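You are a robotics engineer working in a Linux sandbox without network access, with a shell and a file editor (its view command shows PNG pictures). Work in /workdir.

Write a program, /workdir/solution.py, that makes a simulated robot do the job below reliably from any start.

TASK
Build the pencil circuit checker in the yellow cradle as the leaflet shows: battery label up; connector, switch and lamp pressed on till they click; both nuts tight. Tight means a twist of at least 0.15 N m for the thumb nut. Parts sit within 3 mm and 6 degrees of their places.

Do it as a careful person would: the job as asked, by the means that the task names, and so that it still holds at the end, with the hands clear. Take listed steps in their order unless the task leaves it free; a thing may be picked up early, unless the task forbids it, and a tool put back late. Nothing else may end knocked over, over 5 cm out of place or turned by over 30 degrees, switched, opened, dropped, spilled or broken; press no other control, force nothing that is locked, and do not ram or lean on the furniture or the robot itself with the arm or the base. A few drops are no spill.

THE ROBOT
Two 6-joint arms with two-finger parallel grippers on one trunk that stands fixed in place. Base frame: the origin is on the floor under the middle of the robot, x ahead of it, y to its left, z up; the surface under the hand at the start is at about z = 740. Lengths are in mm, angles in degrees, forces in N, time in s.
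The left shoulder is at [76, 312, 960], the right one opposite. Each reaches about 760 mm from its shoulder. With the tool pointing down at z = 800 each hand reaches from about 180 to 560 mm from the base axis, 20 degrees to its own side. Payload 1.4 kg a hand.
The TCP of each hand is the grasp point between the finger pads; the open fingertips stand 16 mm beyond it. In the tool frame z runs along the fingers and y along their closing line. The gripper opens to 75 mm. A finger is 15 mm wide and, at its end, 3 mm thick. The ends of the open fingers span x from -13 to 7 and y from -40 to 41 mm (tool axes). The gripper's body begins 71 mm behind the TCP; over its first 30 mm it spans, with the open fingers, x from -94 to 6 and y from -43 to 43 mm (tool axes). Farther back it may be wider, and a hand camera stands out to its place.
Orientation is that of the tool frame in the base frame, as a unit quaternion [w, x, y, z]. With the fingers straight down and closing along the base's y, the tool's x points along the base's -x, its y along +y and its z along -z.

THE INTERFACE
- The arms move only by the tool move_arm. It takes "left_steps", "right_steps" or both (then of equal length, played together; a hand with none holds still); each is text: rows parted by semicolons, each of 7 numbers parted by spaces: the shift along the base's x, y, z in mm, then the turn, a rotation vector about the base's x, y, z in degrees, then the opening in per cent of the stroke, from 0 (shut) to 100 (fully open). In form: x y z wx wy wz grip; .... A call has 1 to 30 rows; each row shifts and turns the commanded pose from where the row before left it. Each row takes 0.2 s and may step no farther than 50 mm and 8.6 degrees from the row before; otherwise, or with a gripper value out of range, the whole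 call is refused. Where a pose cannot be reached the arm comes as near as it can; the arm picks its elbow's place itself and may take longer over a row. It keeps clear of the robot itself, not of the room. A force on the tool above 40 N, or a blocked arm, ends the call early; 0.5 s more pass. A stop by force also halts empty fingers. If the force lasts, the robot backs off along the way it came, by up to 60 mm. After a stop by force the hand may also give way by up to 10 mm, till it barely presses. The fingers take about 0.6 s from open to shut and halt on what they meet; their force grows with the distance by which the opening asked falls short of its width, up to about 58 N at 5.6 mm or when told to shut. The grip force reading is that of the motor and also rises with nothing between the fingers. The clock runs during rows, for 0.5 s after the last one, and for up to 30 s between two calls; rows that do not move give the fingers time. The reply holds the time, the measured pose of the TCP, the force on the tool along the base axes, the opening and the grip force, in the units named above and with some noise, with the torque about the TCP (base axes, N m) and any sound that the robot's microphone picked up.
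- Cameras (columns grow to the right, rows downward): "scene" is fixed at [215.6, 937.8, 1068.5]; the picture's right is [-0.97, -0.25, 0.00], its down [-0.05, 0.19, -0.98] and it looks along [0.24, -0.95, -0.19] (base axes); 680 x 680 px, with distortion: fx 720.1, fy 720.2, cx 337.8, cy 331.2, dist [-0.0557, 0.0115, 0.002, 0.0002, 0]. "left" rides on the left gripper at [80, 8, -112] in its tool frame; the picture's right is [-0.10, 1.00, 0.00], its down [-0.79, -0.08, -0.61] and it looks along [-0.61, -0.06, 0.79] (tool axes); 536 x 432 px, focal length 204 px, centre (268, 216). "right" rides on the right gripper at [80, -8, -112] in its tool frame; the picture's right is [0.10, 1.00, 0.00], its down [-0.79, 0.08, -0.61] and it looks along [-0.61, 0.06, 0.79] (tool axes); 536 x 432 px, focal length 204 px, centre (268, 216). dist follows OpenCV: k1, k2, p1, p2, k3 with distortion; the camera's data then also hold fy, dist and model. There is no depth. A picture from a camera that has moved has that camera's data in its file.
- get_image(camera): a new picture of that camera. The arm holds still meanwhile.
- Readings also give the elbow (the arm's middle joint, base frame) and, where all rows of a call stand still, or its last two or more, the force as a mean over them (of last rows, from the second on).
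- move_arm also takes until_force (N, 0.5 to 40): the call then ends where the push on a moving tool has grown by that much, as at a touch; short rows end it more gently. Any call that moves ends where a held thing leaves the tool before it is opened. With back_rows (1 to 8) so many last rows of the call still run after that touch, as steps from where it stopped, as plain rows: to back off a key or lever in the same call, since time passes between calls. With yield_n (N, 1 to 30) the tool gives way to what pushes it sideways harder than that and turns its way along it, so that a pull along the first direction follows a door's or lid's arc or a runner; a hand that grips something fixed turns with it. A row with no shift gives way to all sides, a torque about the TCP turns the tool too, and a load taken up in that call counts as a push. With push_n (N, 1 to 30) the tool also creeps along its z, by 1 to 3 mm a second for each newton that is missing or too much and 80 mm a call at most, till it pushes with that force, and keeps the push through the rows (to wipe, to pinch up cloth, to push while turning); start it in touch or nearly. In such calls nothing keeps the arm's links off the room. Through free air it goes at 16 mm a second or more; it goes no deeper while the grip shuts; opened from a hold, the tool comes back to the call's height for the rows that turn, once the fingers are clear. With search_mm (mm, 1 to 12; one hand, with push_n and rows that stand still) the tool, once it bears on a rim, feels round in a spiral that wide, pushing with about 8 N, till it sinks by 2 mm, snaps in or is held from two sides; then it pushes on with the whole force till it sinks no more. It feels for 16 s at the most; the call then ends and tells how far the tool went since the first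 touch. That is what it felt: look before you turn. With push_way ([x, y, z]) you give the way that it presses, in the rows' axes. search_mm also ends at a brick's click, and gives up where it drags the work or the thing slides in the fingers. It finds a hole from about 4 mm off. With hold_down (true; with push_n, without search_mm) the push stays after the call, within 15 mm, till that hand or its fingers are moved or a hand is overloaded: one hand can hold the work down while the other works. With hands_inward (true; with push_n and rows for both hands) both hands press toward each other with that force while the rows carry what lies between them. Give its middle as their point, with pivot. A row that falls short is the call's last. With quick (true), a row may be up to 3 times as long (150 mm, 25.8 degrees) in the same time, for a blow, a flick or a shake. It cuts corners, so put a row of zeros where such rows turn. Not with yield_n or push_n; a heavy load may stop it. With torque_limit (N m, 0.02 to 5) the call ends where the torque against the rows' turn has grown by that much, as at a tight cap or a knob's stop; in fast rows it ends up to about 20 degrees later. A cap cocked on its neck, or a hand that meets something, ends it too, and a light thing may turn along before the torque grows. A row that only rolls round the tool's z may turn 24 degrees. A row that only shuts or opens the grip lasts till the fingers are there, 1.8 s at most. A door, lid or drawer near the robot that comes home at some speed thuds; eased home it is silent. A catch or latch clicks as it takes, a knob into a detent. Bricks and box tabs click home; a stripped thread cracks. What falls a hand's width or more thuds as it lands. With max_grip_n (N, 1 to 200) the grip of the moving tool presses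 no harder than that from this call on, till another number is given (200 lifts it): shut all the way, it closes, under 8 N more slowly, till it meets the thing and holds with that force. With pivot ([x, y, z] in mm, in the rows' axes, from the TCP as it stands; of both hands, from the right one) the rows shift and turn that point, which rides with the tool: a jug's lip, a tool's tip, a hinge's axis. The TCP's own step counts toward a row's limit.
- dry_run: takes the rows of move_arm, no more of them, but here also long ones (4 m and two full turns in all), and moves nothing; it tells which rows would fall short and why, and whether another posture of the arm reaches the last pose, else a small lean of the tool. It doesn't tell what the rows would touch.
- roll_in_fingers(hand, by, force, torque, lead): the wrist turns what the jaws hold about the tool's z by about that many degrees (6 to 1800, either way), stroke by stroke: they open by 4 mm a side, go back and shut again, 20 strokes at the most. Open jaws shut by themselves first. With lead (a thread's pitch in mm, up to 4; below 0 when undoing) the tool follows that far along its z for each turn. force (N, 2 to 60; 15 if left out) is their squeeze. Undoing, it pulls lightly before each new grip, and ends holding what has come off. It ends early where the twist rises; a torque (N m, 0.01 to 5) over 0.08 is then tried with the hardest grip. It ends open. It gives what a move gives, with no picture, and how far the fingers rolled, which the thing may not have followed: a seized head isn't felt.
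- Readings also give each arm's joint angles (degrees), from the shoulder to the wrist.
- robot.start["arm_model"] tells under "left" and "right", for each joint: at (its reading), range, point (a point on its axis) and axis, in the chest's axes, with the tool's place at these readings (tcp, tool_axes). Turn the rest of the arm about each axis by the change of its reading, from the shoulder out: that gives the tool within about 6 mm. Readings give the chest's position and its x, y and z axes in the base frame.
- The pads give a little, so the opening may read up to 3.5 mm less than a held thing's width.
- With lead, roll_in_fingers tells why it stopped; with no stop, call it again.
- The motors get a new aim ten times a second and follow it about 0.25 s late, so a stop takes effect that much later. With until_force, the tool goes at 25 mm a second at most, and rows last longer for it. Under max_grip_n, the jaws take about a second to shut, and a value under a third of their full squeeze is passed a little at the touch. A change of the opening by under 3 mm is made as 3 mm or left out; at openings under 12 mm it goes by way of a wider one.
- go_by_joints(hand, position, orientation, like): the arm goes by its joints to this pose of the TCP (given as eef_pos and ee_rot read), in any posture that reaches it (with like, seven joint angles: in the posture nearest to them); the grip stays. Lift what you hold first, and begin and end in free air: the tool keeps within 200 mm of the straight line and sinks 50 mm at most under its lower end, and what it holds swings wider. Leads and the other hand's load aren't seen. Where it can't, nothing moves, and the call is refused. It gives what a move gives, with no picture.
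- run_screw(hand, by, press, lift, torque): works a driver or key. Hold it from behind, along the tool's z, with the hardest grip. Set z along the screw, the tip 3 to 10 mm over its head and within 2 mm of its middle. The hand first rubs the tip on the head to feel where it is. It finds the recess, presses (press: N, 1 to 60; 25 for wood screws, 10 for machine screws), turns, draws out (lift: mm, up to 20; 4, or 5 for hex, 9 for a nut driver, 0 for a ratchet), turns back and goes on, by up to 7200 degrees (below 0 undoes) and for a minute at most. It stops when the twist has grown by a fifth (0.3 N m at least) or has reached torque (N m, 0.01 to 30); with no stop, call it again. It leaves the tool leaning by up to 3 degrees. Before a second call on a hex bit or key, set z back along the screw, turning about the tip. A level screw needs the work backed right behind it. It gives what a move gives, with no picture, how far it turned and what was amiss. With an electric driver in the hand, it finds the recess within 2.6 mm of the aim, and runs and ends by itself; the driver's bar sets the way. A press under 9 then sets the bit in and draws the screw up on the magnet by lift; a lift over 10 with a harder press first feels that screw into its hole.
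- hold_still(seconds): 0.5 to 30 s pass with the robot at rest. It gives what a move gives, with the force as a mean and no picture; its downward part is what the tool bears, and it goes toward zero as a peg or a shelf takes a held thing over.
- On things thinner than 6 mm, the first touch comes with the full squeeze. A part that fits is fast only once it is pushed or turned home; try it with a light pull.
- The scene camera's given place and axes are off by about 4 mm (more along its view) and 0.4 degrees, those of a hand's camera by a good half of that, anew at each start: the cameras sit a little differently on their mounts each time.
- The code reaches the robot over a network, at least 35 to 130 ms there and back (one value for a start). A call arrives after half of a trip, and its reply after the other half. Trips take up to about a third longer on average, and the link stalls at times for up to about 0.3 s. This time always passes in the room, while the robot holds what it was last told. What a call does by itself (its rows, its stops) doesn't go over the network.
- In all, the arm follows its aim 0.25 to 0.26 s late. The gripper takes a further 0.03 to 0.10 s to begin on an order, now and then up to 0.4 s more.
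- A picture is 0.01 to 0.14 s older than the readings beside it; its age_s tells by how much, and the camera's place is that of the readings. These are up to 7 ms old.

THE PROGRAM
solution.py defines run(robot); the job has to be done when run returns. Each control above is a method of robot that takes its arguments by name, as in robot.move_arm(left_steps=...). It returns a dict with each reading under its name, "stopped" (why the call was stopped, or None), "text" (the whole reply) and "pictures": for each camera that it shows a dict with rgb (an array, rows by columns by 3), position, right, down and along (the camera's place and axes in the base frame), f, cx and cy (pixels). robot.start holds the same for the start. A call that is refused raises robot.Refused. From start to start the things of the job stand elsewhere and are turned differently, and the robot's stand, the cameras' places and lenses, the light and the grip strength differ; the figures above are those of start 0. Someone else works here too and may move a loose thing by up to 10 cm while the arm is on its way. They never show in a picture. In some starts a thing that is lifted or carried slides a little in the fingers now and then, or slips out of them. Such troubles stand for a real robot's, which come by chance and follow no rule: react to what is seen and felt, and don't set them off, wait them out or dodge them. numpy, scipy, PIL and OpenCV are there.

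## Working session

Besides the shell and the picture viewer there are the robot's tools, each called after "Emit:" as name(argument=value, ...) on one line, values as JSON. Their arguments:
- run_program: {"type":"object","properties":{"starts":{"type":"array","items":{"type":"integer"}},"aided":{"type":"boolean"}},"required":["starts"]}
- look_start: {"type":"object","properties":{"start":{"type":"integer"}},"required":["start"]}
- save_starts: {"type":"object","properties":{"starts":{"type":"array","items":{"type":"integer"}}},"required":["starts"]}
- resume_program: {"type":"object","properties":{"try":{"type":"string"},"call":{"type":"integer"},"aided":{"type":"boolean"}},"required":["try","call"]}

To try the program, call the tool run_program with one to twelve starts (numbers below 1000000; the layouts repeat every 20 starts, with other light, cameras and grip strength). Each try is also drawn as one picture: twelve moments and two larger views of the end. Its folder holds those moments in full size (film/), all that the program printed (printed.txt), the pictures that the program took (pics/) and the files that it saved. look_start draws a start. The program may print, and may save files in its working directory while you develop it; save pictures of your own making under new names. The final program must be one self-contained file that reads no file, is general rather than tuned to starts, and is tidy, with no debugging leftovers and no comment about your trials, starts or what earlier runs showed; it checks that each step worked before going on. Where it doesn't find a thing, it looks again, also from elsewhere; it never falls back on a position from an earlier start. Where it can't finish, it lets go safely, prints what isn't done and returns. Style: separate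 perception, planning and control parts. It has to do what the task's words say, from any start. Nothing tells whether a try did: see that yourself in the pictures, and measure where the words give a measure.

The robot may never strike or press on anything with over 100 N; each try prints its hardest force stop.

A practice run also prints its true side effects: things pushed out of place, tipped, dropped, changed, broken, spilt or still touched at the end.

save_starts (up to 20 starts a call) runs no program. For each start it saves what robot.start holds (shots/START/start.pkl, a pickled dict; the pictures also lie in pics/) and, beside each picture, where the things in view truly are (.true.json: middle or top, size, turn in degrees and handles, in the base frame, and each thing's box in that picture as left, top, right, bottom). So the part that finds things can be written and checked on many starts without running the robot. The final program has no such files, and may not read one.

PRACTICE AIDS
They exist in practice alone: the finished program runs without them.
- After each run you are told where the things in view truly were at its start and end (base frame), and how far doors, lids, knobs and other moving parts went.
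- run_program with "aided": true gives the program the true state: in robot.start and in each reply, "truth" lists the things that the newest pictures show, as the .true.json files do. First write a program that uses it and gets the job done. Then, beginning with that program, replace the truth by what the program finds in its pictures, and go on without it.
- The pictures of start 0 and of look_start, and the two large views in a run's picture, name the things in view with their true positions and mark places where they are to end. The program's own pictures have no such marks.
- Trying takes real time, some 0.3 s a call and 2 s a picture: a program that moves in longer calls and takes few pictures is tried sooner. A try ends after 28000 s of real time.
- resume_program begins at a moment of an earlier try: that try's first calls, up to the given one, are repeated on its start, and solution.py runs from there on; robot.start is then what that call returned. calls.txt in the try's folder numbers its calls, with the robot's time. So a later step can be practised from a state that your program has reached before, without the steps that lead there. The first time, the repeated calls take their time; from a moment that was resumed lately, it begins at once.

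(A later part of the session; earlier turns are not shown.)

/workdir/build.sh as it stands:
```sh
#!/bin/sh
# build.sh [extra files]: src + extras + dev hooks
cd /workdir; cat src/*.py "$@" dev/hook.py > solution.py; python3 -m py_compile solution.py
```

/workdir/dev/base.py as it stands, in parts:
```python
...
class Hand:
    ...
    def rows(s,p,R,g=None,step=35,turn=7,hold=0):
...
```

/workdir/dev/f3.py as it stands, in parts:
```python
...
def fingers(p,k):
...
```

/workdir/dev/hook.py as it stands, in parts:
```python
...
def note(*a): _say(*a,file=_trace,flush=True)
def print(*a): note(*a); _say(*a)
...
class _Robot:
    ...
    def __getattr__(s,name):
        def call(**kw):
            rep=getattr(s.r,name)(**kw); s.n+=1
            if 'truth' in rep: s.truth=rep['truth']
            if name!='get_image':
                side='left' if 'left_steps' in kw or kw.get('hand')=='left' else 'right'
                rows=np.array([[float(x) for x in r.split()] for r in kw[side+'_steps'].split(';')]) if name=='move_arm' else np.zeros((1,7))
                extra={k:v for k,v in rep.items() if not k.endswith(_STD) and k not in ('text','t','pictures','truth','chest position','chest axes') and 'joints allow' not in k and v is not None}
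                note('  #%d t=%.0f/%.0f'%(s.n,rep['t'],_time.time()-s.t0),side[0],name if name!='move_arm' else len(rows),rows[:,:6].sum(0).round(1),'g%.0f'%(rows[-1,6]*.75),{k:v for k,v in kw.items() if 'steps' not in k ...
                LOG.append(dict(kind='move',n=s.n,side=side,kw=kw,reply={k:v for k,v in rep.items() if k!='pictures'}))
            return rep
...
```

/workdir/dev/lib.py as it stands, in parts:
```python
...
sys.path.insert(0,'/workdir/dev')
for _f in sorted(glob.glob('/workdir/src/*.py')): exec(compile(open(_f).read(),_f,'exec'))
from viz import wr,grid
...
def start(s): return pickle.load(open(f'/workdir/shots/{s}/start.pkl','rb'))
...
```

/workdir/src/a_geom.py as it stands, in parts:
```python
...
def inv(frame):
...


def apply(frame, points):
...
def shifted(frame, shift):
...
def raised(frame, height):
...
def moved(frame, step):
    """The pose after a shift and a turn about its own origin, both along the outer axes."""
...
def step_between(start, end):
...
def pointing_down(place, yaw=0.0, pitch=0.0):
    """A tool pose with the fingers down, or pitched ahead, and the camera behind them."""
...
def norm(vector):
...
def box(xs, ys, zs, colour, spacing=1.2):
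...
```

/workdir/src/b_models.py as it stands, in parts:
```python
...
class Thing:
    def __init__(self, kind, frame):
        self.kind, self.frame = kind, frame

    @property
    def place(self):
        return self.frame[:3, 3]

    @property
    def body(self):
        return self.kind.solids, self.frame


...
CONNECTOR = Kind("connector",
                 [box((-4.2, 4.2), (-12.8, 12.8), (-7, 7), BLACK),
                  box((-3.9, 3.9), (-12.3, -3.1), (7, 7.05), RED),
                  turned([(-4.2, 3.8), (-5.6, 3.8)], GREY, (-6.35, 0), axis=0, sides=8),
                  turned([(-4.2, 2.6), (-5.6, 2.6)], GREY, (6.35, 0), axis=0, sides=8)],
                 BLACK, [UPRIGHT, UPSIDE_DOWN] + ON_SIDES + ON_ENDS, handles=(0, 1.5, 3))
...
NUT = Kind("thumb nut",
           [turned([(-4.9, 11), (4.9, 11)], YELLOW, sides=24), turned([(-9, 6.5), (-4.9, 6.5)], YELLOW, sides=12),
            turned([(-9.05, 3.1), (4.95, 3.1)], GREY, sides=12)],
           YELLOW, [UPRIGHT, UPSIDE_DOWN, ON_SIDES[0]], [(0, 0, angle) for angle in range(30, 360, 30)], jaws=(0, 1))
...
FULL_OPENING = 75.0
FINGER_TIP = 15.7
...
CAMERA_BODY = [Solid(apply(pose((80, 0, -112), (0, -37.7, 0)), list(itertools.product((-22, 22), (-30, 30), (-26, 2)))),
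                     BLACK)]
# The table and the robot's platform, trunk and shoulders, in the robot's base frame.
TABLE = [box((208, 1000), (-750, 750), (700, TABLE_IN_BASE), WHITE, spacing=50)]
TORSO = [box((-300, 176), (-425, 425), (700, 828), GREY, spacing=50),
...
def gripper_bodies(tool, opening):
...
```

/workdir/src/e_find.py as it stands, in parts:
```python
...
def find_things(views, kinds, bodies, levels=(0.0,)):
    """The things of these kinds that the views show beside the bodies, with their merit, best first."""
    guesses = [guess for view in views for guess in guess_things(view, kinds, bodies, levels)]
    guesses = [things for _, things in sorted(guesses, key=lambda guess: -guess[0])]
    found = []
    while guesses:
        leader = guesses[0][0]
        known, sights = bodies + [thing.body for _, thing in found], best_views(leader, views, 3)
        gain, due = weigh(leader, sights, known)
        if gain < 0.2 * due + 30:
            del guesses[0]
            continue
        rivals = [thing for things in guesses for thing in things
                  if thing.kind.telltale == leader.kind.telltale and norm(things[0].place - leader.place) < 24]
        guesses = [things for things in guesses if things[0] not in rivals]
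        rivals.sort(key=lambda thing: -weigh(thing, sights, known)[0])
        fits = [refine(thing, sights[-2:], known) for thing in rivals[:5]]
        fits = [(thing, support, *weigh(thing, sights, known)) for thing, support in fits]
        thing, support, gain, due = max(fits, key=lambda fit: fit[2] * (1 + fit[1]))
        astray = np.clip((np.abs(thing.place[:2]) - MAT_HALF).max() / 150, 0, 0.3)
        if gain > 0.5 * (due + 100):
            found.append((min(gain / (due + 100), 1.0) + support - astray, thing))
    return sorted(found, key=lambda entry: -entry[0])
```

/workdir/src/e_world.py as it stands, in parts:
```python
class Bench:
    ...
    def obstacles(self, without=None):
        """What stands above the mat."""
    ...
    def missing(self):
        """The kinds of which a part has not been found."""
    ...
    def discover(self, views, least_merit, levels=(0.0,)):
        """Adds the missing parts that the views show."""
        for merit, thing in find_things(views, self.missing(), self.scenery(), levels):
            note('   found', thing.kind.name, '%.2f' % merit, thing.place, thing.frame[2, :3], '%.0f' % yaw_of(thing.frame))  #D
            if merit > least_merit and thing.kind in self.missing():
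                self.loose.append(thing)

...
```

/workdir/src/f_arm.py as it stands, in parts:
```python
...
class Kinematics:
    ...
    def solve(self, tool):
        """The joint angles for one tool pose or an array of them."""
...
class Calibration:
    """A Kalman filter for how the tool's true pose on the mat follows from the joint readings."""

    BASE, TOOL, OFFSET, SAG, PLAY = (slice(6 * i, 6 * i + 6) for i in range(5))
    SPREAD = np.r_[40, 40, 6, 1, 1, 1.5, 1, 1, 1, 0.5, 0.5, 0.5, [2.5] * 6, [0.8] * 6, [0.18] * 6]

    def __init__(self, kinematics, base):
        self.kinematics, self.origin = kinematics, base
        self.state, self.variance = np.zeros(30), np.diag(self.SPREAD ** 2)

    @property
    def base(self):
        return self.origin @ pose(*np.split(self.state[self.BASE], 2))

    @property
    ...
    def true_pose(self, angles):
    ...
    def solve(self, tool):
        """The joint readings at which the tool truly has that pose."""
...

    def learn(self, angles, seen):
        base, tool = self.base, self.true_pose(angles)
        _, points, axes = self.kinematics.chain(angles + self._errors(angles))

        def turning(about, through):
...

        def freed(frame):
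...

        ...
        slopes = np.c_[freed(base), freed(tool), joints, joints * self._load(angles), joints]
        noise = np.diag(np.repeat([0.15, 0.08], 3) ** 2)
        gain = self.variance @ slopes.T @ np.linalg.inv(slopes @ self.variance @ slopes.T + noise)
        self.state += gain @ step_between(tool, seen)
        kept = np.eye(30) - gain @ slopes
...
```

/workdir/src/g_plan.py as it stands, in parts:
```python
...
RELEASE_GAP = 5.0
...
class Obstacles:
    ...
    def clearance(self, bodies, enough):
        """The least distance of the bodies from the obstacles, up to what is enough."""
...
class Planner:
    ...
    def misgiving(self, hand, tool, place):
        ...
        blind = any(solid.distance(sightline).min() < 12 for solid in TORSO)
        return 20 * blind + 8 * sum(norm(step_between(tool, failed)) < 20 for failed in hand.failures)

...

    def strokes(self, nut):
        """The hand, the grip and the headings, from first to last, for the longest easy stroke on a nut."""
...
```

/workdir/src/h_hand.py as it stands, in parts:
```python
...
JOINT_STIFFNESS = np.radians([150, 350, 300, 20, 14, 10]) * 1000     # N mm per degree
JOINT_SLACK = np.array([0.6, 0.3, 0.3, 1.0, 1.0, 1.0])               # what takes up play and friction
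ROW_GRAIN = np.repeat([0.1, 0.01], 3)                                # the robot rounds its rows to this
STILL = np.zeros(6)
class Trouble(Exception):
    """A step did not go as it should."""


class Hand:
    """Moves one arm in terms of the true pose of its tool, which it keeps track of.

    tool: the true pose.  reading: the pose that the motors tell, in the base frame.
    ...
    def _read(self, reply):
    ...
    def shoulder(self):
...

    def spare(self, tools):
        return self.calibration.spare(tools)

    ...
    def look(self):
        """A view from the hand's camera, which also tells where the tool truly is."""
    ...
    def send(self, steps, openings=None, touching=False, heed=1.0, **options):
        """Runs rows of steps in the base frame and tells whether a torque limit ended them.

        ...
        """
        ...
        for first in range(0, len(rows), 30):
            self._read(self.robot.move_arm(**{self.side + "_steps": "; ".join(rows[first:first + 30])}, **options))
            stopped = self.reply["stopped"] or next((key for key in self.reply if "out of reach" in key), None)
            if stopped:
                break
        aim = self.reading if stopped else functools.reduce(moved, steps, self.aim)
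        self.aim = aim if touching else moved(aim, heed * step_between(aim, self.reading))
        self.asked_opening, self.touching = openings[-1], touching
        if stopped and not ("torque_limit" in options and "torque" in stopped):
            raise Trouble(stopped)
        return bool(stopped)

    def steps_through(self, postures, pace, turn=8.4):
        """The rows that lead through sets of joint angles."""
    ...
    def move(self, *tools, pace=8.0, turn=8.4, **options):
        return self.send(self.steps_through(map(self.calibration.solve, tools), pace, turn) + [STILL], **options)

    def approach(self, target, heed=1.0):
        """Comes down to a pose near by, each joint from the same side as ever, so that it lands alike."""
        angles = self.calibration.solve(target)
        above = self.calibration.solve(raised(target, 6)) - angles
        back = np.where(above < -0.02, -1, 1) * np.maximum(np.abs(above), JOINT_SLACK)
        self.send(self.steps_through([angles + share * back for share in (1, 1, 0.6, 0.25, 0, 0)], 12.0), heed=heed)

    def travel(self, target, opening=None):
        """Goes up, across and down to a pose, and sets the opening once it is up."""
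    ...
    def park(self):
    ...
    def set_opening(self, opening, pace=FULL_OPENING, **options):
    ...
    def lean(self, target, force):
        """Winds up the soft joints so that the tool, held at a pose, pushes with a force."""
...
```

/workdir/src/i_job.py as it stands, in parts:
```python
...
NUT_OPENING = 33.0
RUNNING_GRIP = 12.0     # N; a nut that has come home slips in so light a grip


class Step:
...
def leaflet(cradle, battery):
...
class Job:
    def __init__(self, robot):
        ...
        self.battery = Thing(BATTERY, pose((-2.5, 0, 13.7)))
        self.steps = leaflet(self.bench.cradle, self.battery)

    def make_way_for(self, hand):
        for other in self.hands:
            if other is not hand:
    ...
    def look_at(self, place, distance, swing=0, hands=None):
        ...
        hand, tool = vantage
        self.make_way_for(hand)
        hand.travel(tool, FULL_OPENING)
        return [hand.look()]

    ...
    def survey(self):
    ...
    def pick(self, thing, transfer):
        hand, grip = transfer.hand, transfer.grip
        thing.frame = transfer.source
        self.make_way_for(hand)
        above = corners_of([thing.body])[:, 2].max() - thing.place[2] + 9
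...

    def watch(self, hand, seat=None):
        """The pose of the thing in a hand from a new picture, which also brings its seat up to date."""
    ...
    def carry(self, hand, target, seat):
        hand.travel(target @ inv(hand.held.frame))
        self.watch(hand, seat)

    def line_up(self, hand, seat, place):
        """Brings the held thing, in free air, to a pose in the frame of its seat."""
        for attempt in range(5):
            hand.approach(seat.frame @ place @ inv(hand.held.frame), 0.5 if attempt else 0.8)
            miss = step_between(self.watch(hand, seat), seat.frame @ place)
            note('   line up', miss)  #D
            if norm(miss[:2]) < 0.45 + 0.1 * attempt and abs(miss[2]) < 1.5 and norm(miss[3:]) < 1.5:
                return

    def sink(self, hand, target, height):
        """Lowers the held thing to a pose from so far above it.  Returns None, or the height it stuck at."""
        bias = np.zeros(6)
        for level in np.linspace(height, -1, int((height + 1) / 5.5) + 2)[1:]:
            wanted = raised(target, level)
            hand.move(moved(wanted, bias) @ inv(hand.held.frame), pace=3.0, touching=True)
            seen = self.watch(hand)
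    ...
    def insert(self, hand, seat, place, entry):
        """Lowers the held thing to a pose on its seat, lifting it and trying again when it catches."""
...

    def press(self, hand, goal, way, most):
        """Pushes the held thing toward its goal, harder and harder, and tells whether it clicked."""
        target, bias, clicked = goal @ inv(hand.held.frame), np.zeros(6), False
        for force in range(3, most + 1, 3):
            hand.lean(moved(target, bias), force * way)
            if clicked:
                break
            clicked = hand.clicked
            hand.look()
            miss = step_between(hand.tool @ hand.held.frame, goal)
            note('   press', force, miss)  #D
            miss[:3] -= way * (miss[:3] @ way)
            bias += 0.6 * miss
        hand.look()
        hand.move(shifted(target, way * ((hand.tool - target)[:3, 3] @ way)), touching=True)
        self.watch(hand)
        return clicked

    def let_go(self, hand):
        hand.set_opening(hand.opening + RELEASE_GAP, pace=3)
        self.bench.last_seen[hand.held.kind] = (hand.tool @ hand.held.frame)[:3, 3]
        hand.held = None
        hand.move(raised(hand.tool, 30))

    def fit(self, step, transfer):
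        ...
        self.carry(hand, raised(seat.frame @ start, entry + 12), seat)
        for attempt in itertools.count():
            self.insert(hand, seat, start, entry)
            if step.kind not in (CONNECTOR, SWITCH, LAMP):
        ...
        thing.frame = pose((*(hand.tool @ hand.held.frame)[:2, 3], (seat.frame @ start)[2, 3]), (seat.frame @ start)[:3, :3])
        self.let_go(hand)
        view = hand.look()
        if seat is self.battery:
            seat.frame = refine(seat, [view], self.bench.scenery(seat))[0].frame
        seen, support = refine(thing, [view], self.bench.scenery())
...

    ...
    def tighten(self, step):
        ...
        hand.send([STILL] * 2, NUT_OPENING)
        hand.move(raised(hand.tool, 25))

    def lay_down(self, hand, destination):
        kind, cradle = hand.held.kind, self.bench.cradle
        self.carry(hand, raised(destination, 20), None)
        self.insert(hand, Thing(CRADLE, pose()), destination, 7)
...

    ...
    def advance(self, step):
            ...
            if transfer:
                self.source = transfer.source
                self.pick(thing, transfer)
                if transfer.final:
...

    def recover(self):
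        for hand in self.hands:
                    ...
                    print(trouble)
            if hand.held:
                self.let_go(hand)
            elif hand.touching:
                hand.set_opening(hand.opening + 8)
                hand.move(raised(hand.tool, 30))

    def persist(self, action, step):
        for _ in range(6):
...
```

```bash
cd /workdir
python3 - <<'E'
import re
def sub(path, old, new, count=1):
    s=open(path).read(); assert old in s,(path,old); open(path,'w').write(s.replace(old,new,count))
H='src/h_hand.py'
sub(H,'''JOINT_SLACK = np.array([0.6, 0.3, 0.3, 1.0, 1.0, 1.0])               # what takes up play and friction
''','''JOINT_SLACK = np.array([0.7, 0, 0, 0, 1.0, 1.0])                     # play and friction that no weight takes up
''')
sub(H,'''    """A step did not go as it should."""
''','''    """A step did not go as it should."""


class Slip(Trouble):
    """A thing has left the fingers."""
''')
sub(H,'''        """Comes down to a pose near by, each joint from the same side as ever, so that it lands alike."""
        angles = self.calibration.solve(target)
        above = self.calibration.solve(raised(target, 6)) - angles
        back = np.where(above < -0.02, -1, 1) * np.maximum(np.abs(above), JOINT_SLACK)
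        self.send(self.steps_through([angles + share * back for share in (1, 1, 0.6, 0.25, 0, 0)], 12.0), heed=heed)
''','''        """Comes down to a pose near by with a dying sway, which leaves the joints in the middle of their slack."""
        angles = self.calibration.solve(target)
        above = self.calibration.solve(raised(target, 8)) - angles
        heights, sways = (1, 1, 1, 1, 0.8, 0.6, 0.4, 0.2, 0, 0), (1, -0.75, 0.6, -0.48, 0.38, -0.3, 0.22, -0.1, 0, 0)
        self.send(self.steps_through(angles + np.outer(heights, above) + np.outer(sways, JOINT_SLACK), 20), heed=heed)
''')
sub(H,'''            self._read(self.robot.move_arm(**{self.side + "_steps": "; ".join(rows[first:first + 30])}, **options))
''','''            try:
                self._read(self.robot.move_arm(**{self.side + "_steps": "; ".join(rows[first:first + 30])}, **options))
            except self.robot.Refused as refusal:
                self.aim = self.reading
                raise Trouble(f"a move was refused: {refusal}") from refusal
''')
sub(H,'''            raise Trouble(stopped)
''','''            raise (Slip if "left the tool" in stopped else Trouble)(stopped)
''')
sub(H,'''        return self.send(self.steps_through(map(self.calibration.solve, tools), pace, turn) + [STILL], **options)
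''','''        """Goes through poses near by.  The robot also stops where a thing that was let go stays behind."""
        try:
            return self.send(self.steps_through(map(self.calibration.solve, tools), pace, turn) + [STILL], **options)
        except Slip:
            if self.held or self.gripping:
                raise
            return self.move(tools[-1], pace=pace, turn=turn, **options)
''')
sub(H,'''    def spare(self, tools):
''','''    @property
    def gripping(self):
        return self.opening > self.asked_opening + 2.5

    def spare(self, tools):
''')
A='src/f_arm.py'
sub(A,'''        noise = np.diag(np.repeat([0.15, 0.08], 3) ** 2)
''','''        noise, miss = np.diag(np.repeat([0.15, 0.08], 3) ** 2), step_between(tool, seen)
        if norm(miss[:2]) > 5 + 3 * np.sqrt(np.trace(slopes[:2] @ self.variance @ slopes[:2].T)):
            self.variance[self.BASE, self.BASE] += np.diag(self.BOARD_SLIDE ** 2)
''')
sub(A,'''gain @ step_between(tool, seen)''','''gain @ miss''')
sub(A,'''[0.18] * 6]
''','''[0.18] * 6]
    BOARD_SLIDE = np.array([10, 10, 0, 0, 0, 1.5])
''')
sub(A,'''    def learn(self, angles, seen):
''','''    def learn(self, angles, seen):
        """Takes in a sighting of the tool; one that is far off means that the board has slid."""
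''')
F='src/e_find.py'
sub(F,'''        if gain > 0.5 * (due + 100):''','''        if gain > 0.5 * (due + 100) and support > 0.25:''')
W='src/e_world.py'
sub(W,'''            if merit > least_merit and thing.kind in self.missing():''','''            on_table = apply(inv(self.base), thing.place)[0] > TABLE_EDGE
            if merit > least_merit and on_table and thing.kind in self.missing():''')
M='src/b_models.py'
sub(M,'''TABLE = [box((208, 1000)''','''TABLE_EDGE = 208.0
TABLE = [box((TABLE_EDGE, 1000)''')
P='src/g_plan.py'
sub(P,'''sum(norm(step_between(tool, failed)) < 20 for failed in hand.failures)''','''sum(norm(np.delete(step_between(tool, failed), 2)) < 20 for failed in hand.failures)''')
sub(P,'''    def strokes(self, nut):''','''    def foothold(self, hand, busy):
        """A pose, clear of the busy hand, in which a hand's shut fingers stand on the bare mat, or None."""
        things = Obstacles(self.bench.obstacles())
        other = Obstacles(gripper_bodies(busy.tool, FULL_OPENING) + [(CAMERA_BODY, busy.tool)])
        for y, x in itertools.product(range(160, 301, 20), (-80, -100, -60, -120, -40, -20, 0, 30, 60)):
            tool = pointing_down((x, y * np.sign(hand.shoulder[1]), FINGER_TIP))
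            bodies = gripper_bodies(tool, 0) + [(CAMERA_BODY, tool)]
            if (min(hand.spare(tool), hand.spare(raised(tool, 60))) > 5
                    and things.clearance(bodies, 12) >= 12 and other.clearance(bodies, 50) >= 50):
                return tool
        return None

    def strokes(self, nut):''')
E
grep -n "import" src/a_geom.py; grep -h "left the tool" runs/014_*/trace.txt | head -3 | cut -c1-300; grep -h "torque" runs/01*/trace.txt | grep stopped | head -5 | cut -c1-330
```

```text
11:import collections
12:import functools
13:import itertools
15:import cv2
16:import numpy as np
17:from scipy.spatial import ConvexHull
18:from scipy.spatial.transform import Rotation
  #1238 t=1302/2706 l 8 [0. 0. 0. 0. 0. 0.] g0 {'max_grip_n': 200} F [0.73, -0.02, 6.46] T [0.0, 0.0, 0.0] w 3.9 0.0 {'stopped': 'stopped in row 6 (left hand): the held thing left the tool; the commanded pose is now the measured one', 'stopped in row 6 (left hand)': 'the held thing left the tool; th
left pencil: stopped in row 6 (left hand): the held thing left the tool; the commanded pose is now the measured one
  #1251 t=1320/2740 l 8 [0. 0. 0. 0. 0. 0.] g0 {'max_grip_n': 200} F [1.44, -0.05, 0.16] T [0.01, -0.01, 0.01] w 4.0 0.0 {'stopped': 'stopped in row 6 (left hand): the held thing left the tool; the commanded pose is now the measured one', 'stopped in row 6 (left hand)': 'the held thing left the tool
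  #426 t=846/1384 l roll_in_fingers [0. 0. 0. 0. 0. 0.] g0 {'hand': 'left', 'by': 1800, 'lead': 1, 'torque': 0.22} F [-0.26, -0.12, -0.33] T [0.01, 0.02, 0.03] w 53.5 0.0 {'stopped': 'the twist at the wrist rose to the torque asked for', 'fingers rolled': 1.0, 'strokes': 2}
  #428 t=925/1505 l roll_in_fingers [0. 0. 0. 0. 0. 0.] g0 {'hand': 'left', 'by': 1800, 'lead': 1, 'torque': 0.22} F [-0.17, 0.22, 0.03] T [-0.01, 0.01, 0.01] w 74.8 0.2 {'stopped': 'the twist at the wrist rose to the torque asked for', 'fingers rolled': 700.0, 'strokes': 6}
  #461 t=1222/1924 l roll_in_fingers [0. 0. 0. 0. 0. 0.] g0 {'hand': 'left', 'by': 1800, 'lead': 1, 'torque': 0.22} F [0.0, -0.01, 0.45] T [0.0, 0.02, 0.0] w 0.0 39.9 {'stopped': 'the grip shut on nothing', 'fingers rolled': 1.0, 'strokes': 1}
  #296 t=660/1082 r roll_in_fingers [0. 0. 0. 0. 0. 0.] g0 {'hand': 'right', 'by': 1800, 'lead': 1, 'torque': 0.22} F [1.71, 1.29, 0.21] T [0.01, -0.02, 0.01] w 31.6 0.0 {'stopped': 'the twist at the wrist rose to the torque asked for', 'fingers rolled': 395.0, 'strokes': 5}
  #298 t=693/1142 r roll_in_fingers [0. 0. 0. 0. 0. 0.] g0 {'hand': 'right', 'by': 1800, 'lead': 1, 'torque': 0.22} F [1.22, 0.73, 0.18] T [-0.02, -0.02, 0.0] w 0.8 0.0 {'stopped': 'the grip shut on nothing', 'fingers rolled': 177.0, 'strokes': 3}
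```

```bash
cd /workdir && grep -h "torque_limit" runs/*/trace.txt | grep -o "'stopped': '[^']*'" | sed 's/[0-9.]\+/N/g' | sort | uniq -c; grep -l "torque_limit" runs/*/calls.txt runs/*/trace.txt; grep -h -o "'stopped': '[^']*'" runs/*/trace.txt | sed 's/[0-9.]\+/N/g' | sort | uniq -c | sort -rn | head -12 | cut -c1-220; grep -h -o "'heard': '[^']*'" runs/*/trace.txt | sort | uniq -c
```

```text
runs/014_start0/trace.txt
runs/014_start12/trace.txt
runs/014_start7/trace.txt
      7 'stopped': 'stopped in row N (left hand): the held thing left the tool; the commanded pose is now the measured one'
      6 'stopped': 'the twist at the wrist rose to the torque asked for'
      4 'stopped': 'the grip shut on nothing'
      3 'stopped': 'stopped in row N (left hand): the force on the tool passed its limit at N N (the readings are from after the stop); the commanded pose is now the measured one'
      2 'stopped': 'the jaws are shut, and hold nothing'
      9 'heard': 'snap'
      1 'heard': 'thud'
```

```bash
cd /workdir && cat > dev/ed.py <<'E'
def sub(path, old, new, count=1):
    s=open(path).read(); assert old in s,(path,old); open(path,'w').write(s.replace(old,new,count))
def between(path, start, end, new):
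    s=open(path).read(); i=s.index(start); j=s.index(end,i) if end else len(s); open(path,'w').write(s[:i]+new+s[j:])
G,M,V,D,F,W,A,P,H,J=('/workdir/src/'+n+'.py' for n in 'a_geom b_models c_view d_mat e_find e_world f_arm g_plan h_hand i_job'.split())
E
python3 - <<'E'
import sys; sys.path.insert(0,'dev')
from ed import *
sub(H,'''        if stopped and not ("torque_limit" in options and "torque" in stopped):''','''        if stopped and not any(word in stopped for word in ("torque", "twist")):''')
sub(J,'''RUNNING_GRIP = 12.0     # N; a nut that has come home slips in so light a grip
''','''RUNNING_GRIP = 12.0     # N; a nut that has come home slips in so light a grip
STEADYING = np.array([8.0, 0, -30])     # N; the free hand's push on the board
''')
sub(J,'''        self.steps = leaflet(self.bench.cradle, self.battery)
''','''        self.steps = leaflet(self.bench.cradle, self.battery)
        self.done = []
        self.source = None
''')
sub(J,'''        thing.frame = transfer.source
''','''        thing.frame = self.source = transfer.source
''')
sub(J,'''                self.source = transfer.source
''','')
sub(J,'''        self.watch(hand, seat)

    def line_up''','''        self.watch(hand, seat)
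        self.bench.base = hand.calibration.base

    def steady_board(self, busy):
        """Holds the board down with the free hand, as it slides more easily than the connector snaps on."""
        hand = next(hand for hand in self.hands if hand is not busy)
        tool = self.planner.foothold(hand, busy)
        if tool is None:
            raise Trouble("there is no room to hold the board down")
        hand.travel(raised(tool, 35), 0)
        hand.look()
        hand.move(raised(tool, 5))
        hand.look()
        hand.move(raised(tool, -3), pace=3, touching=True)
        hand.lean(tool, STEADYING)

    def line_up''')
between(J,'    def press(','    def let_go','''    def press(self, hand, goal, way, most):
        """Pushes the held thing toward its goal, harder and harder, and tells whether it clicked."""
        target, bias, clicked = goal @ inv(hand.held.frame), np.zeros(6), False
        for force in range(3, most + 1, 3):
            hand.lean(moved(target, bias), force * way)
            if clicked:
                break
            clicked = hand.clicked
            hand.look()
            miss = step_between(hand.tool @ hand.held.frame, goal)
            note('   press', force, miss)  #D
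            if norm(step_between(hand.calibration.true_pose(hand.angles), hand.tool)[:2]) > 14:
                break
            miss[:3] -= way * (miss[:3] @ way)
            bias += 0.6 * miss
        reached = hand.calibration.true_pose(hand.angles)
        hand.look()
        yielded = max(0.0, (reached - hand.tool)[:3, 3] @ way - FRAME_COMPLIANCE * force)
        hand.move(shifted(target, way * ((hand.tool - target)[:3, 3] @ way + yielded)), touching=True)
        self.watch(hand)
        return clicked

''')
sub(H,'''JOINT_SLACK = np''','''FRAME_COMPLIANCE = 0.3                                               # mm per N that the readings do not show
JOINT_SLACK = np''')
sub(J,'''        for attempt in itertools.count():
            self.insert(''','''        if step.kind is CONNECTOR:
            self.steady_board(hand)
        for attempt in itertools.count():
            self.insert(''')
sub(J,'''        self.let_go(hand)
        view = hand.look()
        if seat is''','''        self.let_go(hand)
        self.make_way_for(hand)
        view = hand.look()
        if seat is''')
between(J,'    def recover(',None,'''    def free(self, hand):
        """Gets a hand out of trouble; a part that it still holds goes back to where it lay."""
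        hand.failures.append(hand.tool)
        if hand.held and hand.gripping:
            with contextlib.suppress(Trouble):
                self.lay_down(hand, self.source)
        if hand.held or hand.touching:
            with contextlib.suppress(Trouble):
                self.let_go(hand)

    def persist(self, action, step):
        """Repeats an action until it tells that it is done, and gives up when it keeps failing."""
        for _ in range(8):
            try:
                if action(step):
                    return
            except Trouble as trouble:
                print(f"{step.name}: {trouble}")
                for hand in sorted(self.hands, key=lambda hand: hand.held is not None):
                    self.free(hand)
        raise Trouble(f"the {step.name} could not be fitted")

    def build(self):
        self.survey()
        for step in self.steps:
            note('STEP', step.name)  #D
            self.persist(self.advance, step)
            if step.kind is NUT:
                self.persist(self.tighten, step)
            self.done.append(step)

    def withdraw(self):
        for hand in self.hands:
            with contextlib.suppress(Trouble):
                hand.park()


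def run(robot):
    job = Job(robot)
    try:
        job.build()
        print("The circuit checker is built.")
    except Trouble as trouble:
        print(f"Stopped: {trouble}.  Not done:", ", ".join(step.name for step in job.steps if step not in job.done))
    job.withdraw()
''')
sub(J,'''        hand.set_opening(hand.opening + RELEASE_GAP, pace=3)
        self.bench.last_seen[hand.held.kind] = (hand.tool @ hand.held.frame)[:3, 3]
        hand.held = None
        hand.move(raised(hand.tool, 30))
''','''        if hand.held:
            self.bench.last_seen[hand.held.kind] = (hand.tool @ hand.held.frame)[:3, 3]
        hand.held = None
        with contextlib.suppress(Slip):
            hand.set_opening(hand.opening + RELEASE_GAP, pace=3)
        hand.move(raised(hand.tool, 30))
''')
sub(J,'''        kind, cradle = hand.held.kind, self.bench.cradle
''','''        self.make_way_for(hand)
''')
sub(J,'''        hand.move(raised(hand.tool, 25))
''','''        hand.move(raised(hand.tool, 25))
        return True
''')
sub(G,'import functools','import contextlib\nimport functools')
E
sed -n '/def let_go/,/def straddle/p' src/i_job.py | head -12
```

```text
    def let_go(self, hand):
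        if hand.held:
            self.bench.last_seen[hand.held.kind] = (hand.tool @ hand.held.frame)[:3, 3]
        hand.held = None
        with contextlib.suppress(Slip):
            hand.set_opening(hand.opening + RELEASE_GAP, pace=3)
        hand.move(raised(hand.tool, 30))

    def fit(self, step, transfer):
        hand, seat = transfer.hand, step.seat
        goal = inv(seat.frame) @ pose(step.goal[:3, 3], transfer.destination[:3, :3])
        start, entry = shifted(goal, step.rest), step.entry - step.rest[2]
```

```bash
cd /workdir && python3 - <<'E'
import sys; sys.path.insert(0,'dev')
from ed import *
sub('dev/hook.py',"""            if name!='get_image':
""","""            if name!='get_image':
                if rep['t']>globals().get('TMAX',2100): raise RuntimeError('dev time guard')
""")
E
cat > dev/exp_crack.py <<'E'

_tighten=Job.tighten
def _t(self,step):
    global TIGHT
    TIGHT=1.3 if 'near' in step.name and int(abs(self.robot.start['left_eef_pos'][1])*10)%3==0 else 0.25
    note('TIGHT',TIGHT)
    return _tighten(self,step)
Job.tighten=_t
E
./build.sh dev/exp_crack.py && python3 -m pyflakes solution.py 2>&1 | head
```

```text
python3.13: No module named pyflakes
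```

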